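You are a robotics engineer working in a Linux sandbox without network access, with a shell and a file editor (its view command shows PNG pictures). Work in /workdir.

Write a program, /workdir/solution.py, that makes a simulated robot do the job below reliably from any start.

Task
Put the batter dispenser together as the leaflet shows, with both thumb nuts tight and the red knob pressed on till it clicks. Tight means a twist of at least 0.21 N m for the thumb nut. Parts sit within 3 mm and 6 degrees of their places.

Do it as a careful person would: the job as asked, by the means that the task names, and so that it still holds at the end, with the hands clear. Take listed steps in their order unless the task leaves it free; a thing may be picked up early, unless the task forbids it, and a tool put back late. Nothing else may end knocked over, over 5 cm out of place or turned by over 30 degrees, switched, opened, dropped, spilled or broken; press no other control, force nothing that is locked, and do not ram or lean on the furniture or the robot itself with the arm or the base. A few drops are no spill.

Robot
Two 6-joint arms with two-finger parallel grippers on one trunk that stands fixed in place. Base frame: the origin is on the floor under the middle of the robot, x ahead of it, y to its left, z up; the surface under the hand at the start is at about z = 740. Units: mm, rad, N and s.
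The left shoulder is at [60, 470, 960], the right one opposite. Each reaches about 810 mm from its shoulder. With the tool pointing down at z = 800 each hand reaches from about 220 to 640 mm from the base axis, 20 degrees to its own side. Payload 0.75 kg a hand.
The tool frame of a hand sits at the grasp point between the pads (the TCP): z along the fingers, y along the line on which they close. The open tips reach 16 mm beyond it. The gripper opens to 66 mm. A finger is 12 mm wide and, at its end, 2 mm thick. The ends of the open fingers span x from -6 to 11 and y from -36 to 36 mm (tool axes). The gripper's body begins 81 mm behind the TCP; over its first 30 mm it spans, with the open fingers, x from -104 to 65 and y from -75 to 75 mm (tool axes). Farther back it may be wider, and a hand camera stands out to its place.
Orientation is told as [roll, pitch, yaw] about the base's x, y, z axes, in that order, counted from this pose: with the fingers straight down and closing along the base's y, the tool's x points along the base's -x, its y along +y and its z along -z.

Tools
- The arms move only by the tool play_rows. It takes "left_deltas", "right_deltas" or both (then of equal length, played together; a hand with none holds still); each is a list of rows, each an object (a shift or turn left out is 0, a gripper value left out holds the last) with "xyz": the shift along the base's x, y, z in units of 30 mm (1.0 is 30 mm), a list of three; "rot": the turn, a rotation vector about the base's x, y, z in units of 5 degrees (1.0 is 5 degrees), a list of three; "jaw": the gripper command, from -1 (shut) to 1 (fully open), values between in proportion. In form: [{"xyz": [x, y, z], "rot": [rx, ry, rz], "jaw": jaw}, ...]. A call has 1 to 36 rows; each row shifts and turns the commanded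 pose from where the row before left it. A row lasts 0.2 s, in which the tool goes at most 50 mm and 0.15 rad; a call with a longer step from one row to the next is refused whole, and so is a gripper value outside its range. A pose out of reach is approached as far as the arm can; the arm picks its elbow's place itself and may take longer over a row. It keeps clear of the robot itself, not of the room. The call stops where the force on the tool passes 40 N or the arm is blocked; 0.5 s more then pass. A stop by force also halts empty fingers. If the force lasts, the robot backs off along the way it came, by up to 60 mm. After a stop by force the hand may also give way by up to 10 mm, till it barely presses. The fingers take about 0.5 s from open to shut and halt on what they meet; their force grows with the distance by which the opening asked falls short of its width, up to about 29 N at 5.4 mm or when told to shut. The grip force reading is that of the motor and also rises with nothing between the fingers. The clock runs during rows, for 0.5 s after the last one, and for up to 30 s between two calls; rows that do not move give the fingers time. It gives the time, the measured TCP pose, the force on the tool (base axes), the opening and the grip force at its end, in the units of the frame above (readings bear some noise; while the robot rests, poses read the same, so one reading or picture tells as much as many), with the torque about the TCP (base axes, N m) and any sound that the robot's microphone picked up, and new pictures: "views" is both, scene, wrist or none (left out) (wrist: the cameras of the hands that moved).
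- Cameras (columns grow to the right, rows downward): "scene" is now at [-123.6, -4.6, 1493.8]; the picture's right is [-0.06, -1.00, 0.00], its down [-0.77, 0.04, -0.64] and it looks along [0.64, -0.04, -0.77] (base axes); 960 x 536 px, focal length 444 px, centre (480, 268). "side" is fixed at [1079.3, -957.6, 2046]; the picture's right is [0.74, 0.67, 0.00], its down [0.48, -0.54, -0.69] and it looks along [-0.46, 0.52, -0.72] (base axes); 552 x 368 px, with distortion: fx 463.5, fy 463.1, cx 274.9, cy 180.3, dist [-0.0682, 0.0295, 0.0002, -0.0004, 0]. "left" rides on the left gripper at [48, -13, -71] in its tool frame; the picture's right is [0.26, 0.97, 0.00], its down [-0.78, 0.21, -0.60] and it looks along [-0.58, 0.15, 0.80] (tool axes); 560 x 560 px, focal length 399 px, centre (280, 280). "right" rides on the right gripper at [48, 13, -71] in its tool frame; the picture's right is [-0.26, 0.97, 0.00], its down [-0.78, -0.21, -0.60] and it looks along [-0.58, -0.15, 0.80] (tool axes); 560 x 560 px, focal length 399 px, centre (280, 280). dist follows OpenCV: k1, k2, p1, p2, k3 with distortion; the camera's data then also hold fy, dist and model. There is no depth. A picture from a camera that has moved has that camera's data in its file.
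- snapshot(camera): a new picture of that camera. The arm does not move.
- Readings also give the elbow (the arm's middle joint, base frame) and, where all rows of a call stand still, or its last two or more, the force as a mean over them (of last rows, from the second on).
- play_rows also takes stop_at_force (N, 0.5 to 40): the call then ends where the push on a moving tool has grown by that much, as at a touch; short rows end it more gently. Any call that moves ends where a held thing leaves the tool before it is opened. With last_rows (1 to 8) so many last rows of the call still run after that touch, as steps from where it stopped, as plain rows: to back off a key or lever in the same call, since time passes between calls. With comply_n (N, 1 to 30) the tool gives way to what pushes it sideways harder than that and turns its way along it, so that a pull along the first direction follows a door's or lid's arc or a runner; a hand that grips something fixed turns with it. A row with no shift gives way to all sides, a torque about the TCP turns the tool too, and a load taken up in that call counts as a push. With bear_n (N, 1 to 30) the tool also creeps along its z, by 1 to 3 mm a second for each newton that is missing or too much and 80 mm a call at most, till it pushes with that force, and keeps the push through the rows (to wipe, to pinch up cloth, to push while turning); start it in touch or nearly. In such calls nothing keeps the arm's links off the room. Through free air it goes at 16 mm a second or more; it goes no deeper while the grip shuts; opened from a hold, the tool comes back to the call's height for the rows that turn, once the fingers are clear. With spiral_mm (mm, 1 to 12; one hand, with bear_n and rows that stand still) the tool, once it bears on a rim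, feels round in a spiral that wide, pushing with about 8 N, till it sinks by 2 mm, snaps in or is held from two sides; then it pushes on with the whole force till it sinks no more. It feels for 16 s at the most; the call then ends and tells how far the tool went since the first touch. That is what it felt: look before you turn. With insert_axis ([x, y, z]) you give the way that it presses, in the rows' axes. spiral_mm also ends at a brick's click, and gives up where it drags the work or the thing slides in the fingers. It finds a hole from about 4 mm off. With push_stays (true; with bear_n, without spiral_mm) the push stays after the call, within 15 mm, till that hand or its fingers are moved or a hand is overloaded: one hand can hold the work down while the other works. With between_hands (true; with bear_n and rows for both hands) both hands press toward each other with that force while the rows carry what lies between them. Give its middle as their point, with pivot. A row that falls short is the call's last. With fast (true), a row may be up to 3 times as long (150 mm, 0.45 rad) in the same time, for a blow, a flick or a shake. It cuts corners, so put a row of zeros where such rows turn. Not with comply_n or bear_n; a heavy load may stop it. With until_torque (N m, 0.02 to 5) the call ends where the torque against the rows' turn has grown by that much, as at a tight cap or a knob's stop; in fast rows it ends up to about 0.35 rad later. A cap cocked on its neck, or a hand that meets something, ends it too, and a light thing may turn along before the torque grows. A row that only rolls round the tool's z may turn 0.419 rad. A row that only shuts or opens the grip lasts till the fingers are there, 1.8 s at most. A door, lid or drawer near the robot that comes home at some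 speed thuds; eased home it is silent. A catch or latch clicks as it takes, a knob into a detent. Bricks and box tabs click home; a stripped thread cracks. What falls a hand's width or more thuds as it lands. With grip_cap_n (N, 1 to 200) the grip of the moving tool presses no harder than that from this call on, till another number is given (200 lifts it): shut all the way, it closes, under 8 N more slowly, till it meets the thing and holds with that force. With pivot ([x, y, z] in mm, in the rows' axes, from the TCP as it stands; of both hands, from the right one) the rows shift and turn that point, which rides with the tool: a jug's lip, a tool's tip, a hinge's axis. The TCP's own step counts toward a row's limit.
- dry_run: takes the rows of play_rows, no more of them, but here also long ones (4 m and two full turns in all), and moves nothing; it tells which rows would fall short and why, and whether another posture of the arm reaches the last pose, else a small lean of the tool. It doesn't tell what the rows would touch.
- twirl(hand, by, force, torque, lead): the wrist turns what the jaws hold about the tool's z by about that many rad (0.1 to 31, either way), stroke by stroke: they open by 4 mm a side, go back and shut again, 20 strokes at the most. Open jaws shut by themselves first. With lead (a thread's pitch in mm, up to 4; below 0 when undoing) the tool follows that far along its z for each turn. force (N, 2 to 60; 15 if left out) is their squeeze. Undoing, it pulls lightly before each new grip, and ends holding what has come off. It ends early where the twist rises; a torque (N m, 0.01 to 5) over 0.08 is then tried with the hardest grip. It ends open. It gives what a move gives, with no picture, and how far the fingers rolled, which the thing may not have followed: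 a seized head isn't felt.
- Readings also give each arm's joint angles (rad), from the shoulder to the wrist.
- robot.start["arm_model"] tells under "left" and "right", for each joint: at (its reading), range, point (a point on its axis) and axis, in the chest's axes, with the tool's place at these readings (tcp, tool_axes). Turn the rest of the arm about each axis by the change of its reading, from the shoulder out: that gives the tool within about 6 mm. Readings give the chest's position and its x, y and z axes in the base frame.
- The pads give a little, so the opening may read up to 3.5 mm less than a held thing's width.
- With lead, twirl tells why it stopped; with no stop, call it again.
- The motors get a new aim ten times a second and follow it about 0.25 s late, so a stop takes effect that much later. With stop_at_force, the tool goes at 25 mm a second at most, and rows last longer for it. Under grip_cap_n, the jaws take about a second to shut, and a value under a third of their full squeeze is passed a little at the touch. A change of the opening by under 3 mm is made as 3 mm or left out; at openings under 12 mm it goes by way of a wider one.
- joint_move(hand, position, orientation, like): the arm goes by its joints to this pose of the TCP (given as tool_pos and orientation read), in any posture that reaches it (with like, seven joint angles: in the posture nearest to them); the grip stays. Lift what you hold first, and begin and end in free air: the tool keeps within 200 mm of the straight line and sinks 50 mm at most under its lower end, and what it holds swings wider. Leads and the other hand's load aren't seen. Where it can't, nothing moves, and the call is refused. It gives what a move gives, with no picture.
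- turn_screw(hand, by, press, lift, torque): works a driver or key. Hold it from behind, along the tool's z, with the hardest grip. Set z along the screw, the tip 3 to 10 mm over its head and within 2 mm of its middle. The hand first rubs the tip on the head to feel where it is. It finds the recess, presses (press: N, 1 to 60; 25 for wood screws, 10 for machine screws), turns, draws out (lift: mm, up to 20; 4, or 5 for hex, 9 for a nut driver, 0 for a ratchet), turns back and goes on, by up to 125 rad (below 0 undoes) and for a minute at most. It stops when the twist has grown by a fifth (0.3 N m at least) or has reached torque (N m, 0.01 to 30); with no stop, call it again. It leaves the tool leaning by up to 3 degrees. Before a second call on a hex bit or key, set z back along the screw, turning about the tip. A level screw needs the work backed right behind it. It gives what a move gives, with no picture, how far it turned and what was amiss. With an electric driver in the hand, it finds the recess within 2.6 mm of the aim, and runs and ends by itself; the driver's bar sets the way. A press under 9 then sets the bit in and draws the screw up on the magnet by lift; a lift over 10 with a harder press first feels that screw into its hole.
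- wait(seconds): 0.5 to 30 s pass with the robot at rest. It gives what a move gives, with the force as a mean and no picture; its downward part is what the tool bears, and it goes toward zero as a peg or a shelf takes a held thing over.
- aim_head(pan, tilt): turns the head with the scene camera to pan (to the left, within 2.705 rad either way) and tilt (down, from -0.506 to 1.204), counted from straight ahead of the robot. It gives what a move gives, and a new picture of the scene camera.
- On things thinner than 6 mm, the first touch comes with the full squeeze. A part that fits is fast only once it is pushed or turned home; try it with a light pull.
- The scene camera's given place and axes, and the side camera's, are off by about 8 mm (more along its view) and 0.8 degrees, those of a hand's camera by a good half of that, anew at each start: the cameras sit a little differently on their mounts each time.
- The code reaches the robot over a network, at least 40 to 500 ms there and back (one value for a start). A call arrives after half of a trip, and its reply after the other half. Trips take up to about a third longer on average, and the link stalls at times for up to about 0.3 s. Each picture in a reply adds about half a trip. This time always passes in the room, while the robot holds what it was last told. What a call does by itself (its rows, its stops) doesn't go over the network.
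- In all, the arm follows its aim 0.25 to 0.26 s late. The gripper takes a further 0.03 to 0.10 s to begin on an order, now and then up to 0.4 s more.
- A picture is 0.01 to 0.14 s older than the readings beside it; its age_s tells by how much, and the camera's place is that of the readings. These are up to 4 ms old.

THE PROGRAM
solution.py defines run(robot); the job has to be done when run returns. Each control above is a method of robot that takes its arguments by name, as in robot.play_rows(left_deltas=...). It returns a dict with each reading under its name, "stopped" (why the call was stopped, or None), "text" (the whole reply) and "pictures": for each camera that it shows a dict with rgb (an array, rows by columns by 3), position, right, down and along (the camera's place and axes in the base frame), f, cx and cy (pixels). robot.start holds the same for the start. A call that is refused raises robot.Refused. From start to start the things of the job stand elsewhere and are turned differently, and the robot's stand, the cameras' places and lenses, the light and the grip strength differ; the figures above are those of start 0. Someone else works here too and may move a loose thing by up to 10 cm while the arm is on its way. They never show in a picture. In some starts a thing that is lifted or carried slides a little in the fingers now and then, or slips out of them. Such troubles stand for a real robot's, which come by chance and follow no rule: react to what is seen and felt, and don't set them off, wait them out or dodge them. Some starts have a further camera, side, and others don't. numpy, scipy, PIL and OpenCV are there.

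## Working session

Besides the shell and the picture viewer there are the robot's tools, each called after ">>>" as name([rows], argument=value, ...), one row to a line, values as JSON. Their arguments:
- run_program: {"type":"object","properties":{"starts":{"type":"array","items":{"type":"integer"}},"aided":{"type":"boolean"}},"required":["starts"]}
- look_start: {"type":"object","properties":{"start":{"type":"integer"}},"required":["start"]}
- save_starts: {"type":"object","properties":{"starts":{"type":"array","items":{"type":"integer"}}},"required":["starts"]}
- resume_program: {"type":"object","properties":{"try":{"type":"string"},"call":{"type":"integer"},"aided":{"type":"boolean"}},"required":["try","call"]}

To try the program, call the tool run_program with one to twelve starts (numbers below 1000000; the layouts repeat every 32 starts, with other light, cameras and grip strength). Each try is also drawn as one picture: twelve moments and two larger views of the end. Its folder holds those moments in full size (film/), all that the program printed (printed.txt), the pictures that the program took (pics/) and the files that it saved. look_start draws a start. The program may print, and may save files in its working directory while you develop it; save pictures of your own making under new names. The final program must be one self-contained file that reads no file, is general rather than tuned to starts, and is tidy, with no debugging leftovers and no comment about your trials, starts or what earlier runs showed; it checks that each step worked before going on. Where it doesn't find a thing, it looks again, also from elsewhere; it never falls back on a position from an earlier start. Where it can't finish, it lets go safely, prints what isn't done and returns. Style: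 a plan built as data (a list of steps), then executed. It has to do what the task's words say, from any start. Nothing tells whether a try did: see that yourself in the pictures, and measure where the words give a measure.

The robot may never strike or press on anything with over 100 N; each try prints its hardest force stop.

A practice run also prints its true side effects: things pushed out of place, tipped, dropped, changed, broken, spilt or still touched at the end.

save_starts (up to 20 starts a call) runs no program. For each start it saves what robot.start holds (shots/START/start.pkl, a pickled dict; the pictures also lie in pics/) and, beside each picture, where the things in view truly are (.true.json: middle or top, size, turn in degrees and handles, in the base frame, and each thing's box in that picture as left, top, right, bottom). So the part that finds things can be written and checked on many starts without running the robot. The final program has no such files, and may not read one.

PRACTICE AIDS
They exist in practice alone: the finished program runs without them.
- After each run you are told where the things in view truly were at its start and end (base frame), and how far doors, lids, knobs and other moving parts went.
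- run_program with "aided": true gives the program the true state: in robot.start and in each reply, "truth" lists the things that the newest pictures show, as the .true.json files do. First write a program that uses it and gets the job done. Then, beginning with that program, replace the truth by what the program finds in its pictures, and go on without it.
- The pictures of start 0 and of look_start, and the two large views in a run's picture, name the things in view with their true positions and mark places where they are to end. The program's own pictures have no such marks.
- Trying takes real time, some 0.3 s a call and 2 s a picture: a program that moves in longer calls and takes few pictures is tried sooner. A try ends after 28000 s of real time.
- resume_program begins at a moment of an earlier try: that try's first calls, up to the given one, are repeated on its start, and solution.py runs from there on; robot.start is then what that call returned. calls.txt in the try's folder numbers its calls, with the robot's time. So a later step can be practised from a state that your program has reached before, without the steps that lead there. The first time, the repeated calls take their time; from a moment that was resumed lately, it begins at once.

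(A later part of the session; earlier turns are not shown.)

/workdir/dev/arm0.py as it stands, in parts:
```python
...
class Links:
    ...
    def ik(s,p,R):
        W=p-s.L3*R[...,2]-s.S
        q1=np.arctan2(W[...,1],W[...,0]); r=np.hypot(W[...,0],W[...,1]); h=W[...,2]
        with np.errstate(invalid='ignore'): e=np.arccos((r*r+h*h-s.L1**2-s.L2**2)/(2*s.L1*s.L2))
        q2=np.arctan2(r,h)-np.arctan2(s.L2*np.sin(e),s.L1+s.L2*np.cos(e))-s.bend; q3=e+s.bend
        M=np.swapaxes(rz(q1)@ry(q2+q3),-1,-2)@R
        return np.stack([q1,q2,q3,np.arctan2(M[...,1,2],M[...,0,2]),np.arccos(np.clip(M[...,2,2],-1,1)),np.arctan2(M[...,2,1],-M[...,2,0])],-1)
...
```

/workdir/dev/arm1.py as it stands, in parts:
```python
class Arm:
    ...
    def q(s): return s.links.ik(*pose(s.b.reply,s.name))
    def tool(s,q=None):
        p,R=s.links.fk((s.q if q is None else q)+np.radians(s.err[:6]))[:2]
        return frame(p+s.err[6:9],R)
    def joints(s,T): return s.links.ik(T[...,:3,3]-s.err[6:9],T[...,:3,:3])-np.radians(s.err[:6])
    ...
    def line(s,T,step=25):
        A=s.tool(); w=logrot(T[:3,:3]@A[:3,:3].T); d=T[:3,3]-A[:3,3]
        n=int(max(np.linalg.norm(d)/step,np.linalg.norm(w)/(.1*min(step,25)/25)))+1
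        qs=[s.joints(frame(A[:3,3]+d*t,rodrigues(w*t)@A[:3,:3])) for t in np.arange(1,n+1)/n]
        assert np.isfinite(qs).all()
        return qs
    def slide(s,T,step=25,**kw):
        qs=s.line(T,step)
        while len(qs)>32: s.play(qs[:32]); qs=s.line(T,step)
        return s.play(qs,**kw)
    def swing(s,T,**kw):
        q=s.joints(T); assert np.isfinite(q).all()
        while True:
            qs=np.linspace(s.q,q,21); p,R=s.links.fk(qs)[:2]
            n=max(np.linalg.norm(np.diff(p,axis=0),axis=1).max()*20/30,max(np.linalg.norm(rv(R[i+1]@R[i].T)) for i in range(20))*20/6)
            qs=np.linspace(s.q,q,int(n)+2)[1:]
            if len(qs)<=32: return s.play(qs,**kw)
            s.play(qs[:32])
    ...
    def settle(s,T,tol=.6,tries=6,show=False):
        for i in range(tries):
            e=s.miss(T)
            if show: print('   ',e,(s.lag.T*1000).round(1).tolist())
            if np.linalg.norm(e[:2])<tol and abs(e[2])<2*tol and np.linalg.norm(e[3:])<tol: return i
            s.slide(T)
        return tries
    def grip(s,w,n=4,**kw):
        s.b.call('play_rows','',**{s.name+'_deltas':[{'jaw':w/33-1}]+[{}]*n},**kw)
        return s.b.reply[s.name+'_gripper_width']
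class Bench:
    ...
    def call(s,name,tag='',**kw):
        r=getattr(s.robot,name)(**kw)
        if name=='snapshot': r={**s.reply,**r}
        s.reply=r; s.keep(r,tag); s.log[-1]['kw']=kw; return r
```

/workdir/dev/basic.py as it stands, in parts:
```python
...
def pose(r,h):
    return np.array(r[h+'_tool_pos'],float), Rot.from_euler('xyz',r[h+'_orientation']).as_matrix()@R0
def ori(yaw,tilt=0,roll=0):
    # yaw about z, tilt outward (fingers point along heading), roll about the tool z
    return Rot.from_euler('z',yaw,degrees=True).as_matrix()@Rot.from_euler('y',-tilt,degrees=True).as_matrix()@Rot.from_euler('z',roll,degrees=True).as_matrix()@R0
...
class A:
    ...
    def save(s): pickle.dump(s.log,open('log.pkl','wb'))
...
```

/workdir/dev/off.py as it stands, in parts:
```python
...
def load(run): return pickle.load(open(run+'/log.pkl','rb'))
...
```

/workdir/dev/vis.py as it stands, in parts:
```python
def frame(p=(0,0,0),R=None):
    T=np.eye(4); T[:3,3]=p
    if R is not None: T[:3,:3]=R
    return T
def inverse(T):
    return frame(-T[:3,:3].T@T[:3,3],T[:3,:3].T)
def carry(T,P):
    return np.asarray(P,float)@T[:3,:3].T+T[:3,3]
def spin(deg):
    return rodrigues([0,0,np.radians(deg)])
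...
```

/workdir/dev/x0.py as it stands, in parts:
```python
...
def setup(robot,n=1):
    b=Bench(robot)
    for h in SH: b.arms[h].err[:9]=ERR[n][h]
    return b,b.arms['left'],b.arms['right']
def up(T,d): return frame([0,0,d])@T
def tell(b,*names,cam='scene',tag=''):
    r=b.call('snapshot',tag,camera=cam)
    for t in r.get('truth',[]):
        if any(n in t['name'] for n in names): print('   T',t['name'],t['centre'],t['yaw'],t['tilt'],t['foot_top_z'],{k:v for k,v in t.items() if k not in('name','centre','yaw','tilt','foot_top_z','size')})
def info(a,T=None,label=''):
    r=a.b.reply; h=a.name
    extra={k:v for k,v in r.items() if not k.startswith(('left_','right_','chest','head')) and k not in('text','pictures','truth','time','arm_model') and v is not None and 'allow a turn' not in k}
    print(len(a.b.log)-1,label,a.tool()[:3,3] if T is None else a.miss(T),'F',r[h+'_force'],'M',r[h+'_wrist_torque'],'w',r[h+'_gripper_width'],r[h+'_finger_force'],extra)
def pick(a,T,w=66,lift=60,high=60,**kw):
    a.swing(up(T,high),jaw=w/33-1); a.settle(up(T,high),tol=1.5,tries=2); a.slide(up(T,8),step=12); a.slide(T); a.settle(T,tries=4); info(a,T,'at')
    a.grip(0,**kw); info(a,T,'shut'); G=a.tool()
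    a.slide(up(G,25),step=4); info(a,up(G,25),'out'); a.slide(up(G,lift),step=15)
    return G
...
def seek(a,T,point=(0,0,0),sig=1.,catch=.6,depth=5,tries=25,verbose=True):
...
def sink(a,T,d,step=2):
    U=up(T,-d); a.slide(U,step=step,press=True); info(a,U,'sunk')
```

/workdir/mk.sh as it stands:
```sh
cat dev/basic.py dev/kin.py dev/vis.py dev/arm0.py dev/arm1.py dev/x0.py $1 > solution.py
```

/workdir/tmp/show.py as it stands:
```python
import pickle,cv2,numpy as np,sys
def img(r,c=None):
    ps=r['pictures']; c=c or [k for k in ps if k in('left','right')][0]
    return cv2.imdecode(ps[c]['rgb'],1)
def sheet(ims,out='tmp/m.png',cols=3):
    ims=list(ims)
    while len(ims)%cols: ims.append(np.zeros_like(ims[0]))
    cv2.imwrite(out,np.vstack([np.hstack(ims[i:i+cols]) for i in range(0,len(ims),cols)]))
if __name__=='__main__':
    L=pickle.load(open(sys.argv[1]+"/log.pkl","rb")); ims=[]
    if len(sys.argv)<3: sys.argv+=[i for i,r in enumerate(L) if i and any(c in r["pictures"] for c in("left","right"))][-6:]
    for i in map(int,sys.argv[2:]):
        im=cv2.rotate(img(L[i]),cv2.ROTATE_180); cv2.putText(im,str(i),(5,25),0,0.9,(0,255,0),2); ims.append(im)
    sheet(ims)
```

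```bash
cd /workdir && cat > last.sh <<'E'
d=$(ls -d runs/* | tail -1); echo $d; grep -v '^truly' $d/printed.txt | cut -c1-${1:-220}; tail -1 $d/calls.txt; python3 tmp/show.py $d
E
sh last.sh | head -30
```

```text
runs/012_start1
  peck [0. 0.] [ 1.25  0.98 -1.12] [-3.4, -4.5, 2.4]
  peck [0. 0.] [ 0.36 -0.03 -4.03] [-3.0, -4.5, -1.7]
13 sunk [ 0.16  0.05  1.25  0.23 -0.19 -0.1 ] F [-2.4, -2.3, -2.5] M [0.27, -0.18, 0.09] w 11.0 25.0 {}
   T dispenser base [423.0, -20.0, 759.0] -88.0 0 [740.0, 778.0] {}
   T square post [427.0, -99.0, 841.0] -87.0 1 [759.0, 923.0] {}
   T square post [530.0, -270.0, 829.0] -90.0 0 [748.0, 911.0] {}
15 sunk [ 0.58  0.4   5.86  0.38 -0.57 -0.33] F [-4.4, -4.9, 4.3] M [0.03, -0.28, 0.0] w 11.0 25.4 {}
   T dispenser base [423.0, -20.0, 759.0] -87.0 0 [740.0, 778.0] {}
   T square post [428.0, -98.0, 836.0] -87.0 1 [754.0, 917.0] {}
   T square post [530.0, -270.0, 829.0] -90.0 0 [748.0, 911.0] {}
   T dispenser base [423.0, -20.0, 759.0] -87.0 0 [740.0, 778.0] {}
   T square post [427.0, -98.0, 836.0] -87.0 0 [754.0, 917.0] {}
   T square post [530.0, -270.0, 829.0] -90.0 0 [748.0, 911.0] {}
27 at [ 0.24 -0.12  0.19  0.12 -0.02 -0.17] F [-3.0, -0.3, -1.3] M [0.05, -0.12, -0.12] w 40.0 0.0 {}
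28 shut [ 0.34 -0.12  0.39  0.12 -0.02 -0.17] F [-0.7, -0.2, 0.2] M [0.08, 0.02, -0.05] w 11.0 25.0 {}
29 out [ 0.58  0.54 -1.09 -0.28 -0.11  0.05] F [2.9, 0.4, -3.2] M [0.03, -0.04, -0.04] w 11.0 25.6 {}
[ 0.17  0.62  1.5   0.74  1.04 -1.81]
[ 0.84  0.83  1.    0.55  0.93 -1.04]
   T square post [427.0, -98.0, 836.0] -87.0 0 [754.0, 917.0] {}
   T square post [407.0, 33.0, 868.0] -87.0 2 [786.0, 950.0] {}
  peck [0. 0.] [-2.   -2.21 -8.13] [-8.2, -9.9, -1.5]
41 sunk [-1.06 -0.92  3.34  0.03  0.42 -0.41] F [-4.3, -5.3, 2.5] M [-0.09, 0.06, -0.08] w 11.0 24.9 {}
   T dispenser base [423.0, -20.0, 759.0] -88.0 0 [740.0, 778.0] {}
   T square post [427.0, -98.0, 836.0] -87.0 0 [754.0, 917.0] {}
   T square post [402.0, 87.0, 759.0] 92.0 95 [746.0, 772.0] {}
calls 45
93 169.3 s play_rows
```

```bash
cd /workdir && cat > tmp/lg.py <<'E'
exec(open('dev/off.py').read()); exec(open('dev/arm0.py').read())
import sys
L=load(sys.argv[1]); h=sys.argv[2]; K=Links({**L[0],'arm_model':pickle.load(open('tmp/arm_model.pkl','rb'))},h)
for i in range(int(sys.argv[3]),min(len(L),int(sys.argv[4]))):
    r=L[i]; rows=r['kw'].get(h+'_deltas',[])
    d=sum((30*np.array(w.get('xyz',[0,0,0.])) for w in rows),np.zeros(3))
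    ex={k:v for k,v in r.items() if not k.startswith(('left_','right_','chest','head')) and k not in('text','pictures','truth','time','arm_model','kw','cmd','tag') and v is not None and 'allow a turn' not in k}
    print(i,r['time'],len(rows),'cmd',d,'moved',np.array(r[h+'_tool_pos'])-L[i-1][h+'_tool_pos'],'p',r[h+'_tool_pos'],'q',K.ik(*pose(r,h)),'F',r[h+'_force'],ex)
E
python3 tmp/lg.py runs/012_start1 right 29 46
```

```text
29 135.6 10 cmd [ 0.4   0.5  28.02] moved [ 0.3  0.5 23.9] p [532.2, -269.9, 875.8] q [ 0.17  0.58  1.48  0.71  1.08 -1.76] F [2.9, 0.4, -3.2] {}
30 138.2 9 cmd [-1.45  0.54 85.64] moved [ 0.2  0.3 87.1] p [532.4, -269.6, 962.9] q [ 0.17  0.47  1.36  0.67  1.26 -1.62] F [-4.5, -0.2, -3.7] {}
31 140.0 6 cmd [-0.39  0.86 70.24] moved [ 1.5  1.  69.3] p [533.9, -268.6, 1032.2] q [ 0.17  0.44  1.17  0.64  1.44 -1.48] F [1.1, -0.3, -2.3] {}
32 143.8 16 cmd [-111.92  326.12   10.95] moved [-112.3  328.3    7.7] p [421.6, 59.7, 1039.9] q [ 0.84  0.94  0.25  0.44  1.5  -0.75] F [3.5, 3.6, -0.5] {}
33 147.2 14 cmd [ -12.3   -24.74 -157.56] moved [ -14.4  -27.8 -149.9] p [407.2, 31.9, 890.0] q [ 0.84  0.7   1.19  0.55  0.86 -1.09] F [-1.1, -0.2, 0.4] {}
34 147.2 0 cmd [0. 0. 0.] moved [0. 0. 0.] p [407.2, 31.9, 890.0] q [ 0.84  0.7   1.19  0.55  0.86 -1.09] F [-1.1, -0.2, 0.4] {'taken': ''}
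35 149.7 8 cmd [ 11.85  18.83 -11.38] moved [ 14.6  14.4 -16.5] p [421.8, 46.3, 873.5] q [ 0.83  0.83  1.02  0.53  0.95 -1.03] F [1.4, 0.1, 0.6] {}
36 151.2 4 cmd [-2.28  7.54  9.49] moved [-0.6  7.6  5.5] p [421.2, 53.9, 879.0] q [ 0.84  0.83  1.01  0.55  0.93 -1.05] F [3.7, 3.7, -1.0] {}
37 152.8 4 cmd [-0.64  0.87  1.72] moved [-4.1  3.8  2. ] p [417.1, 57.7, 881.0] q [ 0.85  0.82  1.    0.54  0.93 -1.04] F [9.6, 10.3, -1.0] {}
38 154.2 4 cmd [ 2.06 -1.36  0.46] moved [ 1.2 -0.8  0.7] p [418.3, 56.9, 881.7] q [ 0.84  0.82  1.    0.55  0.93 -1.04] F [0.9, 2.0, -1.0] {}
39 155.6 4 cmd [ 1.1  -0.7   0.17] moved [ 2.8 -2.3  0.2] p [421.1, 54.6, 881.9] q [ 0.84  0.82  1.    0.54  0.93 -1.03] F [2.9, 3.1, -0.9] {}
40 157.8 8 cmd [ -1.76  -0.38 -12.53] moved [-2.7 -1.  -9.4] p [418.4, 53.6, 872.5] q [ 0.84  0.83  1.02  0.55  0.92 -1.04] F [-8.2, -9.9, -1.5] {}
41 161.1 13 cmd [ -1.41  -2.73 -22.99] moved [ -0.9  -0.8 -16.5] p [417.5, 52.8, 856.0] q [ 0.84  0.84  1.06  0.58  0.87 -1.08] F [-4.3, -5.3, 2.5] {}
42 163.3 5 cmd [0. 0. 0.] moved [0.7 0.3 0.4] p [418.2, 53.1, 856.4] q [ 0.84  0.84  1.06  0.58  0.86 -1.08] F [5.9, 4.7, -0.2] {}
43 165.6 8 cmd [ -0.81   0.76 109.46] moved [ -0.3   1.8 101.3] p [417.9, 54.9, 957.7] q [ 0.84  0.76  0.87  0.49  1.1  -0.92] F [-3.7, -3.0, -2.8] {}
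44 165.6 0 cmd [0. 0. 0.] moved [0. 0. 0.] p [417.9, 54.9, 957.7] q [ 0.84  0.76  0.87  0.49  1.1  -0.92] F [-3.7, -3.0, -2.8] {'taken': ''}
45 169.3 15 cmd [ -42.27 -308.63   73.85] moved [ -44.4 -308.6   84. ] p [373.5, -253.7, 1041.7] q [ 0.58 -0.05  1.71  0.04  1.3  -0.16] F [-5.8, -3.8, -4.6] {}
```

View /workdir/tmp/m.png

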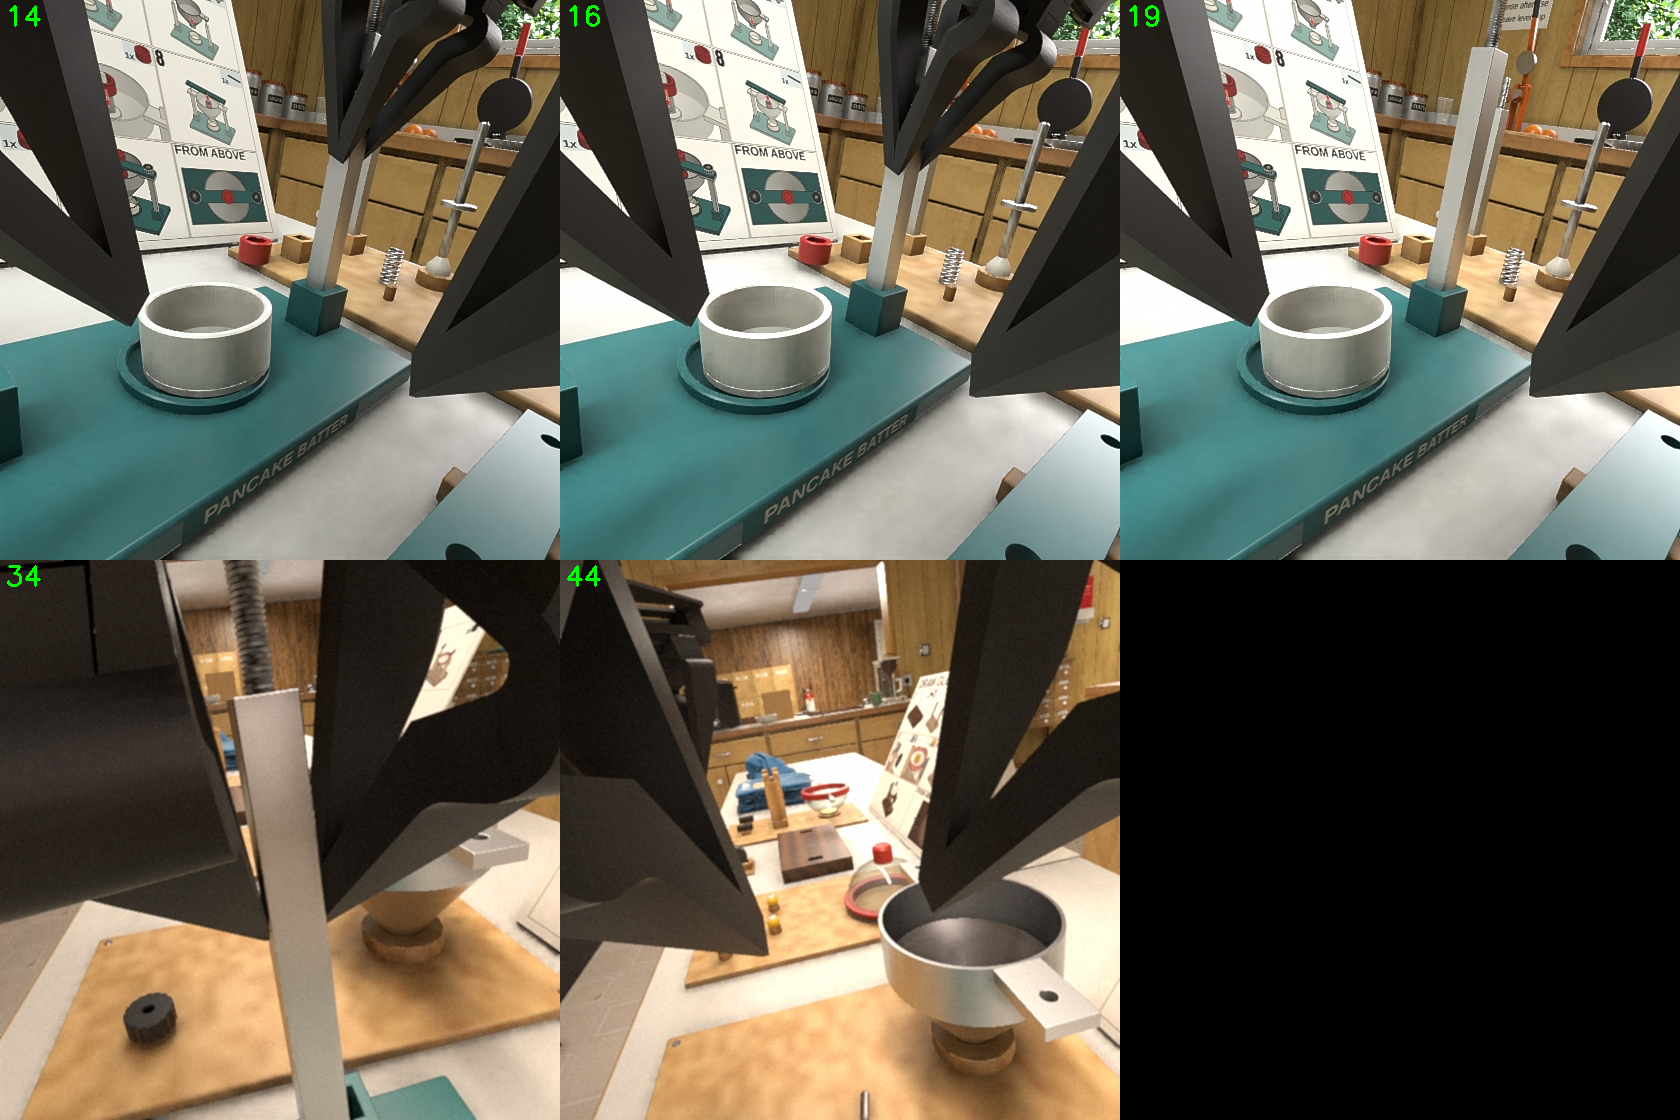

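```bash
cd /workdir && python3 - <<'E'
s=open('dev/arm1.py').read()
s=s.replace("        assert np.isfinite(qs).all()\n","        assert np.isfinite(qs).all() and np.min(qs,0)[2]>.45,qs[-1]\n").replace("q=s.joints(T); assert np.isfinite(q).all()","q=s.joints(T); assert np.isfinite(q).all() and q[2]>.45,q")
open('dev/arm1.py','w').write(s)
E
cat > dev/e9.py <<'E'
def run(robot):
    b,L,R=setup(robot)
    B=frame([423.3,-20.35,740],spin(-87.4))
    try:
        L.swing(frame([330,250,960],ori(-45,15)))
        R.swing(frame([440,-260,1000],ori(0,30)))
        G=pick(R,frame([530,-270,748+100],ori(90,35)),w=40,high=100,lift=100)
        S=carry(B,[-78,0,38]); T=frame(S+[0,0,100],ori(92.6,35))
        R.swing(frame([470,-190,990],ori(90,35))); R.swing(frame([330,-130,950],ori(90,35))); R.swing(frame([330,20,930],ori(90,35))); R.slide(up(T,30)); R.settle(up(T,12),tol=1); info(R,T)
        U=seek(R,T); sink(R,U,28); 
        R.grip(40); R.slide(frame([-10,-40,60])@R.tool()); R.slide(frame([-80,-30,40])@R.tool()); tell(b,'post','base',cam='right')
        R.swing(frame([330,-250,1040],ori(40,10)))
        print('posts done',len(b.log)-1)
        F=frame([505,185,748],spin(-90))
        G=frame([505+53*.7071,185+53*.7071,748+105-2],ori(-45,25)); print(L.joints(G))
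        G2=pick(L,G,w=24,high=50,lift=85); tell(b,'funnel',cam='left'); tell(b,'funnel')
        T=B@frame([0,0,14+163-105+7.5])@inverse(F)@G2; print(T[:3,3],L.joints(up(T,15)))
        L.swing(up(T,20)); L.settle(up(T,6)); info(L,T); tell(b,'funnel','post',cam='left')
        R.swing(frame([340,-130,950],ori(40,35))); tell(b,'funnel','post',cam='right')
        print('calls',len(b.log)-1); pickle.dump(T,open('/workdir/tmp/T.pkl','wb'))
    finally: b.save()
E
sh mk.sh dev/e9.py
```

```text
(no output)
```

>>> resume_program(try="012_start1", call=67, aided=true)

```text
start 1: the program ran to its end; ended at 202 s after 47 calls; force stops 0; side effects: batter funnel is still touched; picture: runs/013_start1/film.png
truly, at the start (base frame, mm): dispenser base middle [423.0, -20.0, 759.0], turned -88.0 degrees; drip catcher middle [309.0, 282.0, 758.0], turned 113.0 degrees; square post middle [530.0, -195.0, 829.0], turned -90.0 degrees; square post middle [530.0, -270.0, 829.0], turned -90.0 degrees; batter funnel middle [505.0, 185.0, 800.0], turned -90.0 degrees; valve rod middle [435.0, -270.0, 815.0], turned -90.0 degrees; coil spring middle [456.0, -226.0, 763.0], turned -14.0 degrees; portion ring middle [540.0, -151.0, 757.0], turned -80.0 degrees; bridge bar middle [311.0, -28.0, 754.0], turned -92.0 degrees; thumb nut middle [255.0, -57.0, 748.0], turned -75.0 degrees; thumb nut middle [335.0, 147.0, 756.0], turned 78.0 degrees; lift knob middle [254.0, -176.0, 751.0], turned 4.0 degrees
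truly, at the end (base frame, mm): dispenser base middle [423.0, -20.0, 759.0], turned -87.0 degrees; drip catcher middle [421.0, -23.0, 770.0], turned 100.0 degrees; square post middle [427.0, -98.0, 836.0], turned -87.0 degrees; square post middle [420.0, 57.0, 835.0], turned -87.0 degrees; batter funnel middle [427.0, -18.0, 876.0], turned -93.0 degrees; valve rod middle [435.0, -270.0, 815.0], turned -90.0 degrees; coil spring middle [456.0, -226.0, 763.0], turned -14.0 degrees; portion ring middle [540.0, -151.0, 757.0], turned -80.0 degrees; bridge bar middle [311.0, -28.0, 754.0], turned -92.0 degrees; thumb nut middle [255.0, -57.0, 748.0], turned -75.0 degrees; thumb nut middle [335.0, 147.0, 756.0], turned 78.0 degrees; lift knob middle [254.0, -176.0, 751.0], turned 4.0 degrees; batter dispenser leaflet middle [691.0, -25.0, 873.0], turned -90.0 degrees; number ball middle [315.0, 365.0, 762.0], turned -90.0 degrees; upper globe half middle [510.0, 405.0, 785.0], turned -90.0 degrees; number ball middle [370.0, 392.0, 762.0], turned -90.0 degrees
9 at [-0.45 -0.23 -0.59 -0.16 -0.07  0.03] F [6.4, -0.1, -1.3] M [-0.04, 0.18, 0.14] w 40.0 0.1 {}
10 shut [-0.65 -0.33 -0.49 -0.16  0.02 -0.02] F [-1.9, -0.1, -0.4] M [0.02, -0.13, -0.2] w 11.0 25.2 {}
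11 out [-0.25  0.13 -2.02 -0.    0.31  0.  ] F [-0.8, -0.4, -2.8] M [0.04, -0.13, -0.07] w 11.0 24.6 {}
18  [-0.9  -0.29 11.47 -0.22  0.09 -0.05] F [-9.8, -10.5, -1.3] M [0.16, -0.09, -0.1] w 11.0 24.9 {}
  peck [0. 0.] [-0.11 -0.08 -3.45] [-10.5, -11.0, -0.9]
22 sunk [ 1.04  0.79  3.53  0.28 -0.02 -0.19] F [7.6, 6.5, 4.8] M [-0.25, 0.31, 0.11] w 11.0 25.6 {}
   T dispenser base [423.0, -20.0, 759.0] -87.0 0 [740.0, 778.0] {}
   T square post [427.0, -98.0, 836.0] -87.0 0 [754.0, 917.0] {}
   T square post [420.0, 57.0, 836.0] -87.0 0 [754.0, 917.0] {}
posts done 27
[-0.42  0.57  1.52 -0.22  0.72  0.49]
32 at [ 0.53 -0.02  0.61  0.04 -0.06  0.08] F [5.2, -2.3, -0.4] M [0.13, 0.13, -0.04] w 23.0 0.0 {}
33 shut [ 1.18 -0.57  0.98 -0.28 -0.29  0.  ] F [1.5, -0.7, -0.3] M [0.03, -0.19, 0.03] w 3.2 12.3 {}
34 out [-2.73 -0.78 -6.78  0.5   0.56 -0.9 ] F [2.1, -1.5, -5.6] M [0.21, 0.08, -0.04] w 3.5 13.5 {}
   T batter funnel [511.0, 189.0, 882.0] -95.0 8 [823.0, 941.0] {}
   T batter funnel [511.0, 189.0, 882.0] -95.0 8 [823.0, 941.0] {}
[460.24  18.27 923.48] [-0.86  0.65  1.07  0.09  1.04 -0.18]
44  [-1.01  0.64  5.42  0.16  0.24 -0.06] F [-5.1, 5.2, -5.2] M [0.03, -0.3, -0.02] w 3.5 11.1 {}
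   T square post [427.0, -98.0, 836.0] -87.0 0 [754.0, 917.0] {}
   T square post [420.0, 57.0, 836.0] -87.0 0 [754.0, 917.0] {}
   T batter funnel [427.0, -18.0, 875.0] -93.0 8 [815.0, 935.0] {}
   T square post [427.0, -98.0, 836.0] -87.0 0 [754.0, 917.0] {}
   T square post [420.0, 57.0, 835.0] -87.0 0 [754.0, 917.0] {}
   T batter funnel [427.0, -18.0, 876.0] -93.0 8 [816.0, 936.0] {}
calls 47
```

```bash
cd /workdir && sh last.sh | head -8
```

```text
runs/013_start1
9 at [-0.45 -0.23 -0.59 -0.16 -0.07  0.03] F [6.4, -0.1, -1.3] M [-0.04, 0.18, 0.14] w 40.0 0.1 {}
10 shut [-0.65 -0.33 -0.49 -0.16  0.02 -0.02] F [-1.9, -0.1, -0.4] M [0.02, -0.13, -0.2] w 11.0 25.2 {}
11 out [-0.25  0.13 -2.02 -0.    0.31  0.  ] F [-0.8, -0.4, -2.8] M [0.04, -0.13, -0.07] w 11.0 24.6 {}
18  [-0.9  -0.29 11.47 -0.22  0.09 -0.05] F [-9.8, -10.5, -1.3] M [0.16, -0.09, -0.1] w 11.0 24.9 {}
  peck [0. 0.] [-0.11 -0.08 -3.45] [-10.5, -11.0, -0.9]
22 sunk [ 1.04  0.79  3.53  0.28 -0.02 -0.19] F [7.6, 6.5, 4.8] M [-0.25, 0.31, 0.11] w 11.0 25.6 {}
   T dispenser base [423.0, -20.0, 759.0] -87.0 0 [740.0, 778.0] {}
```

View /workdir/tmp/m.png

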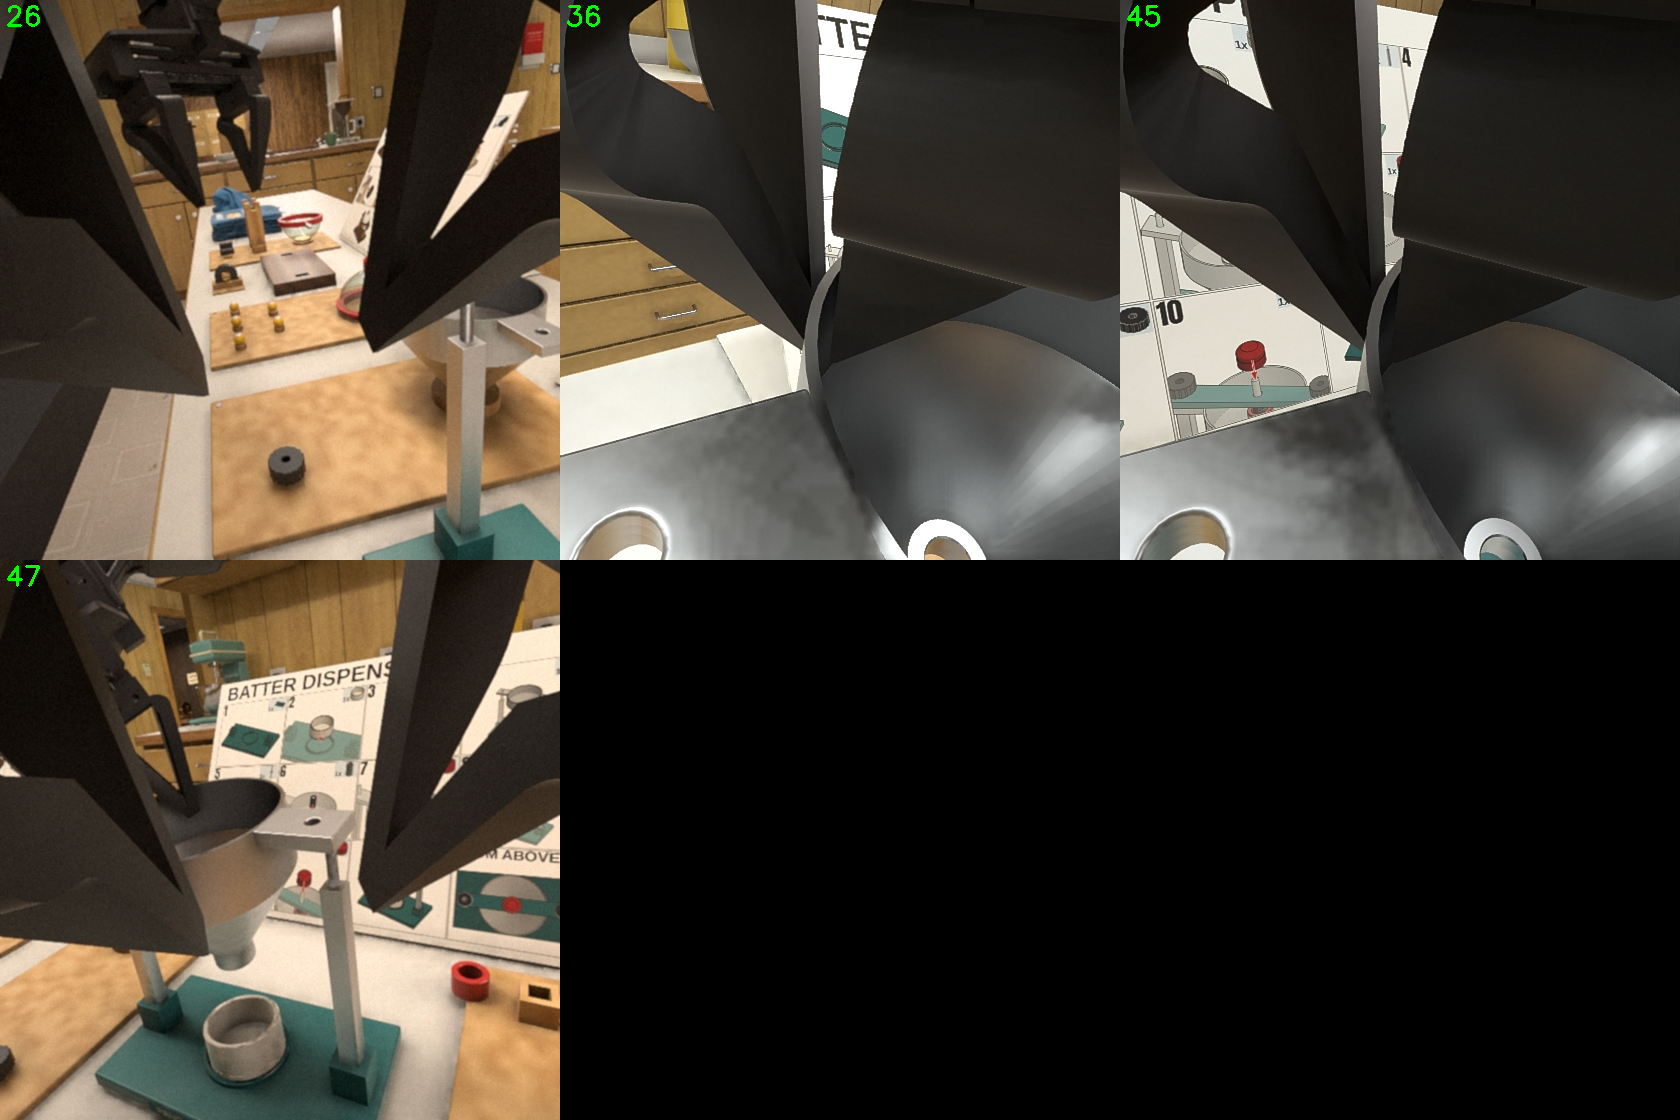

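```bash
cd /workdir && cat > dev/e10.py <<'E'
def run(robot):
    b,L,R=setup(robot)
    B=frame([423.3,-20.35,740],spin(-87.4))
    try:
        F=frame([505,185,748],spin(-90))
        G=frame([505+53*.7071,185+53*.7071,748+105-18],ori(-45,25)); print(L.joints(G))
        G2=pick(L,G,w=24,high=60,lift=85,grip_cap_n=200); print(L.tool()@inverse(G2)@F@frame([0,0,52.5])); tell(b,'funnel',cam='left')
        T=B@frame([0,0,14+163-105+7.5])@inverse(F)@G2; print(T[:3,3],L.joints(up(T,15)))
        L.swing(up(T,20)); L.settle(up(T,6)); info(L,T); tell(b,'funnel','post',cam='left'); print(L.tool()@inverse(G2)@F@frame([0,0,52.5]))
        R.swing(frame([340,-130,950],ori(40,35))); tell(b,'funnel','post',cam='right')
        print('calls',len(b.log)-1); pickle.dump(T,open('/workdir/tmp/T.pkl','wb'))
    finally: b.save()
E
sh mk.sh dev/e10.py
```

```text
(no output)
```

>>> resume_program(try="013_start1", call=94, aided=true)

```text
start 1: the program ran to its end; ended at 197 s after 16 calls; force stops 0; side effects: batter funnel is still touched; picture: runs/014_start1/film.png
truly, at the start (base frame, mm): dispenser base middle [423.0, -20.0, 759.0], turned -88.0 degrees; drip catcher middle [309.0, 282.0, 758.0], turned 113.0 degrees; square post middle [530.0, -195.0, 829.0], turned -90.0 degrees; square post middle [530.0, -270.0, 829.0], turned -90.0 degrees; batter funnel middle [505.0, 185.0, 800.0], turned -90.0 degrees; valve rod middle [435.0, -270.0, 815.0], turned -90.0 degrees; coil spring middle [456.0, -226.0, 763.0], turned -14.0 degrees; portion ring middle [540.0, -151.0, 757.0], turned -80.0 degrees; bridge bar middle [311.0, -28.0, 754.0], turned -92.0 degrees; thumb nut middle [255.0, -57.0, 748.0], turned -75.0 degrees; thumb nut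 middle [335.0, 147.0, 756.0], turned 78.0 degrees; lift knob middle [254.0, -176.0, 751.0], turned 4.0 degrees
truly, at the end (base frame, mm): dispenser base middle [423.0, -20.0, 759.0], turned -87.0 degrees; drip catcher middle [421.0, -23.0, 770.0], turned 100.0 degrees; square post middle [427.0, -98.0, 836.0], turned -87.0 degrees; square post middle [420.0, 57.0, 835.0], turned -87.0 degrees; batter funnel middle [425.0, -19.0, 879.0], turned -94.0 degrees; valve rod middle [435.0, -270.0, 815.0], turned -90.0 degrees; coil spring middle [456.0, -226.0, 763.0], turned -14.0 degrees; portion ring middle [540.0, -151.0, 757.0], turned -80.0 degrees; bridge bar middle [311.0, -28.0, 754.0], turned -92.0 degrees; thumb nut middle [255.0, -57.0, 748.0], turned -75.0 degrees; thumb nut middle [335.0, 147.0, 756.0], turned 78.0 degrees; lift knob middle [254.0, -176.0, 751.0], turned 4.0 degrees; batter dispenser leaflet middle [691.0, -25.0, 873.0], turned -90.0 degrees; number ball middle [315.0, 365.0, 762.0], turned -90.0 degrees; upper globe half middle [510.0, 405.0, 785.0], turned -90.0 degrees; number ball middle [370.0, 392.0, 762.0], turned -90.0 degrees
[-0.42  0.6   1.54 -0.24  0.68  0.51]
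5 at [-0.46  0.34  1.   -0.09  0.13  0.04] F [-1.4, 0.7, 0.4] M [-0.02, 0.23, 0.03] w 23.0 0.0 {}
6 shut [ 1.24  0.94  2.16 -0.32 -0.04  0.37] F [-2.2, 1.4, 1.0] M [-0.09, -0.1, -0.02] w 3.2 25.2 {}
7 out [-2.39 -1.02 -4.4   0.38  0.34 -0.52] F [-2.8, 1.2, -6.0] M [-0.03, -0.24, 0.07] w 3.0 25.1 {}
[[  0.     1.    -0.01 507.79]
 [ -1.     0.    -0.   185.73]
 [ -0.     0.01   1.   886.56]
 [  0.     0.     0.     1.  ]]
   T batter funnel [508.0, 189.0, 885.0] -97.0 8 [821.0, 949.0] {}
[460.24  19.78 908.66] [-0.86  0.66  1.11  0.09  1.   -0.19]
13  [ 0.31 -0.08  6.24 -0.33  0.01  0.  ] F [0.3, -0.6, -2.3] M [0.02, -0.11, -0.01] w 2.5 24.7 {}
   T square post [427.0, -98.0, 836.0] -87.0 0 [754.0, 917.0] {}
   T square post [420.0, 57.0, 835.0] -87.0 0 [754.0, 917.0] {}
   T batter funnel [425.0, -19.0, 879.0] -94.0 8 [814.0, 944.0] {}
[[  0.05   1.     0.   423.61]
 [ -1.     0.05   0.01 -20.64]
 [  0.01  -0.     1.   878.48]
 [  0.     0.     0.     1.  ]]
   T square post [427.0, -98.0, 836.0] -87.0 0 [754.0, 917.0] {}
   T square post [420.0, 57.0, 835.0] -87.0 0 [754.0, 917.0] {}
   T batter funnel [425.0, -19.0, 879.0] -94.0 8 [814.0, 944.0] {}
calls 16
```

```bash
cd /workdir && sh last.sh | tail -1
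```

```text
110 196.9 s snapshot
```

View /workdir/tmp/m.png

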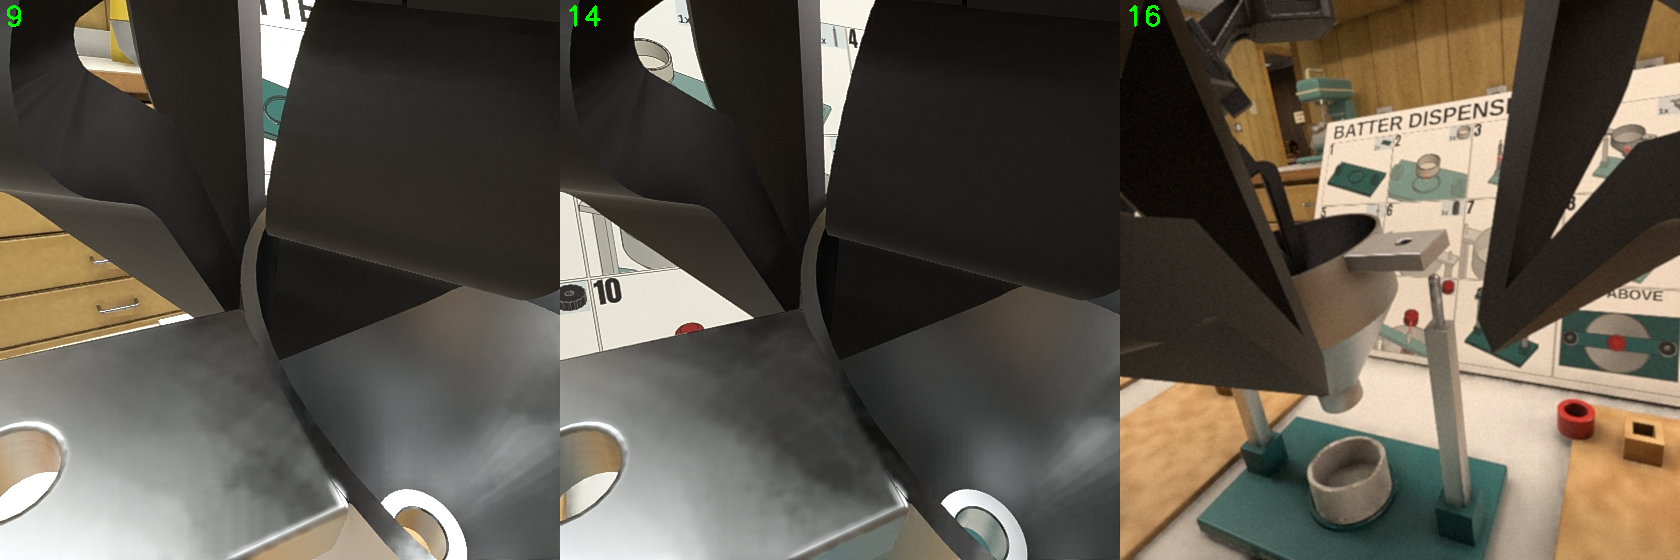

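```bash
cd /workdir && cat >> dev/x0.py <<'E'
def true(b,name,cam='scene',k=0):
    r=b.call('snapshot',camera=cam); return [t for t in r['truth'] if name in t['name']][k]
E
cat > dev/e11.py <<'E'
def run(robot):
    b,L,R=setup(robot)
    try:
        for az,tilt,tip,depth in((45,25,14,28),(45,25,8,28),(45,25,14,15),(45,0,14,28),(52,25,14,28),(60,35,14,28),(-135,25,14,28)):
            t=true(b,'funnel'); F=frame([*t['centre'][:2],748],spin(t['yaw'])); a=np.radians(az+t['yaw']+90)
            hd=np.degrees(a)-90 if az>0 else np.degrees(a)+90
            G=frame(carry(F,[0,0,105-depth])+[53*np.cos(a),53*np.sin(a),0],ori(hd,tilt))@frame([0,0,-tip])
            L.swing(up(G,70),jaw=24/33-1); L.slide(up(G,8),step=12); L.slide(G); L.settle(G,tries=4); L.grip(0,grip_cap_n=200); G2=L.tool(); w=b.reply['left_gripper_width']
            t1=true(b,'funnel')
            L.slide(up(G2,30),step=4); L.settle(up(G2,30),tries=2); t2=true(b,'funnel'); E=L.tool()@inverse(G2)@F@frame([0,0,52.5])
            print((az,tilt,tip,depth),w,'before',t['centre'],t['yaw'],t['tilt'],'shut',t1['centre'],t1['yaw'],t1['tilt'],'up',t2['centre']-E[:3,3],t2['yaw'],t2['tilt'])
            L.slide(G2,step=4,press=True); L.grip(24); L.slide(up(L.tool(),70))
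    finally: b.save()
E
sh mk.sh dev/e11.py
```

```text
(no output)
```

>>> resume_program(try="013_start1", call=94, aided=true)

```text
start 1: the program ran to its end; ended at 341 s after 110 calls; force stops 0; side effects: none; picture: runs/015_start1/film.png
truly, at the start (base frame, mm): dispenser base middle [423.0, -20.0, 759.0], turned -88.0 degrees; drip catcher middle [309.0, 282.0, 758.0], turned 113.0 degrees; square post middle [530.0, -195.0, 829.0], turned -90.0 degrees; square post middle [530.0, -270.0, 829.0], turned -90.0 degrees; batter funnel middle [505.0, 185.0, 800.0], turned -90.0 degrees; valve rod middle [435.0, -270.0, 815.0], turned -90.0 degrees; coil spring middle [456.0, -226.0, 763.0], turned -14.0 degrees; portion ring middle [540.0, -151.0, 757.0], turned -80.0 degrees; bridge bar middle [311.0, -28.0, 754.0], turned -92.0 degrees; thumb nut middle [255.0, -57.0, 748.0], turned -75.0 degrees; thumb nut middle [335.0, 147.0, 756.0], turned 78.0 degrees; lift knob middle [254.0, -176.0, 751.0], turned 4.0 degrees
truly, at the end (base frame, mm): dispenser base middle [423.0, -20.0, 759.0], turned -87.0 degrees; drip catcher middle [421.0, -23.0, 770.0], turned 100.0 degrees; square post middle [427.0, -98.0, 836.0], turned -87.0 degrees; square post middle [420.0, 57.0, 836.0], turned -87.0 degrees; batter funnel middle [465.0, 210.0, 792.0], turned -148.0 degrees; valve rod middle [435.0, -270.0, 815.0], turned -90.0 degrees; coil spring middle [456.0, -226.0, 763.0], turned -14.0 degrees; portion ring middle [540.0, -151.0, 757.0], turned -80.0 degrees; bridge bar middle [311.0, -28.0, 754.0], turned -92.0 degrees; thumb nut middle [255.0, -57.0, 748.0], turned -75.0 degrees; thumb nut middle [335.0, 147.0, 756.0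], turned 78.0 degrees; lift knob middle [254.0, -176.0, 751.0], turned 4.0 degrees; number ball middle [315.0, 365.0, 762.0], turned -90.0 degrees; number ball middle [370.0, 392.0, 762.0], turned -90.0 degrees; upper globe half middle [510.0, 405.0, 785.0], turned -90.0 degrees; number ball middle [315.0, 420.0, 762.0], turned -90.0 degrees
(45, 25, 14, 28) 3.0 before [505.0, 185.0, 800.0] -90.0 0 shut [503.0, 190.0, 802.0] -99.0 7 up [-0.96  4.21  1.26] -99.0 9
(45, 25, 8, 28) 0.0 before [463.0, 214.0, 793.0] -156.0 68 shut [463.0, 216.0, 792.0] -155.0 69 up [  0.52   1.48 -38.74] -155.0 69
(45, 25, 14, 15) 0.0 before [463.0, 216.0, 792.0] -155.0 69 shut [463.0, 216.0, 792.0] -155.0 69 up [  0.43   0.19 -37.75] -155.0 69
(45, 0, 14, 28) 0.0 before [463.0, 216.0, 792.0] -155.0 69 shut [463.0, 216.0, 792.0] -155.0 69 up [  0.74   0.41 -38.53] -155.0 69
(52, 25, 14, 28) 0.0 before [463.0, 216.0, 792.0] -155.0 69 shut [463.0, 216.0, 792.0] -154.0 69 up [ -0.12  -0.27 -38.65] -154.0 69
(60, 35, 14, 28) 0.0 before [463.0, 216.0, 792.0] -154.0 69 shut [459.0, 216.0, 792.0] -152.0 69 up [ -3.93   0.03 -39.19] -152.0 69
(-135, 25, 14, 28) 0.0 before [459.0, 216.0, 792.0] -152.0 69 shut [464.0, 211.0, 792.0] -149.0 69 up [  6.38  -4.87 -37.86] -149.0 69
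```

```bash
cd /workdir && cat > dev/e11.py <<'E'
def run(robot):
    b,L,R=setup(robot)
    try:
        for az,tilt,tip,depth in((54,25,0,16),(36,25,0,16),(45,0,0,16),(30,25,0,16),(60,25,0,16),(42,25,0,16),(18,20,0,16),(54,25,-5,12),(54,10,0,5)):
            t=true(b,'funnel'); F=frame([*t['centre'][:2],748],spin(t['yaw'])); a=np.radians(az+t['yaw']+90)
            if t['tilt']>3: print(t); break
            hd=np.degrees(a)-90
            G=frame(carry(F,[0,0,105-depth])+[53*np.cos(a),53*np.sin(a),0],ori(hd,tilt))@frame([0,0,-tip])
            L.swing(up(G,70),jaw=24/33-1); L.slide(up(G,8),step=12); L.slide(G); L.settle(G,tries=4); L.grip(0,grip_cap_n=200); G2=L.tool(); w=b.reply['left_gripper_width']
            t1=true(b,'funnel')
            print((az,tilt,tip,depth),w,'before',t['centre'],t['yaw'],t['tilt'],'shut',t1['centre'],t1['yaw']-t['yaw'],t1['tilt'])
            L.grip(24); L.slide(up(L.tool(),70))
    finally: b.save()
E
sh mk.sh dev/e11.py
```

```text
(no output)
```

>>> resume_program(try="013_start1", call=94, aided=true)

```text
start 1: the program ran to its end; ended at 308 s after 94 calls; force stops 0; side effects: none; picture: runs/016_start1/film.png
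truly, at the start (base frame, mm): dispenser base middle [423.0, -20.0, 759.0], turned -88.0 degrees; drip catcher middle [309.0, 282.0, 758.0], turned 113.0 degrees; square post middle [530.0, -195.0, 829.0], turned -90.0 degrees; square post middle [530.0, -270.0, 829.0], turned -90.0 degrees; batter funnel middle [505.0, 185.0, 800.0], turned -90.0 degrees; valve rod middle [435.0, -270.0, 815.0], turned -90.0 degrees; coil spring middle [456.0, -226.0, 763.0], turned -14.0 degrees; portion ring middle [540.0, -151.0, 757.0], turned -80.0 degrees; bridge bar middle [311.0, -28.0, 754.0], turned -92.0 degrees; thumb nut middle [255.0, -57.0, 748.0], turned -75.0 degrees; thumb nut middle [335.0, 147.0, 756.0], turned 78.0 degrees; lift knob middle [254.0, -176.0, 751.0], turned 4.0 degrees
truly, at the end (base frame, mm): dispenser base middle [423.0, -20.0, 759.0], turned -87.0 degrees; drip catcher middle [421.0, -23.0, 770.0], turned 100.0 degrees; square post middle [427.0, -98.0, 836.0], turned -87.0 degrees; square post middle [420.0, 57.0, 836.0], turned -87.0 degrees; batter funnel middle [504.0, 185.0, 801.0], turned -115.0 degrees; valve rod middle [435.0, -270.0, 815.0], turned -90.0 degrees; coil spring middle [456.0, -226.0, 763.0], turned -14.0 degrees; portion ring middle [540.0, -151.0, 757.0], turned -80.0 degrees; bridge bar middle [311.0, -28.0, 754.0], turned -92.0 degrees; thumb nut middle [255.0, -57.0, 748.0], turned -75.0 degrees; thumb nut middle [335.0, 147.0, 756.0], turned 78.0 degrees; lift knob middle [254.0, -176.0, 751.0], turned 4.0 degrees; upper globe half middle [510.0, 405.0, 785.0], turned -90.0 degrees; batter dispenser leaflet middle [691.0, -25.0, 873.0], turned -90.0 degrees; number ball middle [370.0, 392.0, 762.0], turned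 -90.0 degrees; number ball middle [315.0, 365.0, 762.0], turned -90.0 degrees
(54, 25, 0, 16) 3.0 before [505.0, 185.0, 800.0] -90.0 0 shut [504.0, 188.0, 801.0] -1.0 4
(36, 25, 0, 16) 4.5 before [505.0, 185.0, 801.0] -91.0 0 shut [504.0, 187.0, 801.0] -3.0 3
(45, 0, 0, 16) 2.5 before [505.0, 184.0, 801.0] -94.0 0 shut [503.0, 187.0, 801.0] -6.0 3
(30, 25, 0, 16) 3.8 before [505.0, 184.0, 801.0] -100.0 0 shut [504.0, 187.0, 802.0] -2.0 3
(60, 25, 0, 16) 3.0 before [505.0, 185.0, 800.0] -102.0 0 shut [504.0, 187.0, 802.0] 5.0 4
(42, 25, 0, 16) 4.0 before [505.0, 184.0, 801.0] -97.0 0 shut [502.0, 188.0, 801.0] -7.0 5
(18, 20, 0, 16) 3.2 before [505.0, 185.0, 801.0] -104.0 0 shut [504.0, 189.0, 802.0] -8.0 5
(54, 25, -5, 12) 3.5 before [505.0, 185.0, 801.0] -113.0 0 shut [504.0, 187.0, 801.0] -2.0 3
(54, 10, 0, 5) 3.2 before [505.0, 185.0, 801.0] -114.0 0 shut [504.0, 185.0, 801.0] -1.0 0
```

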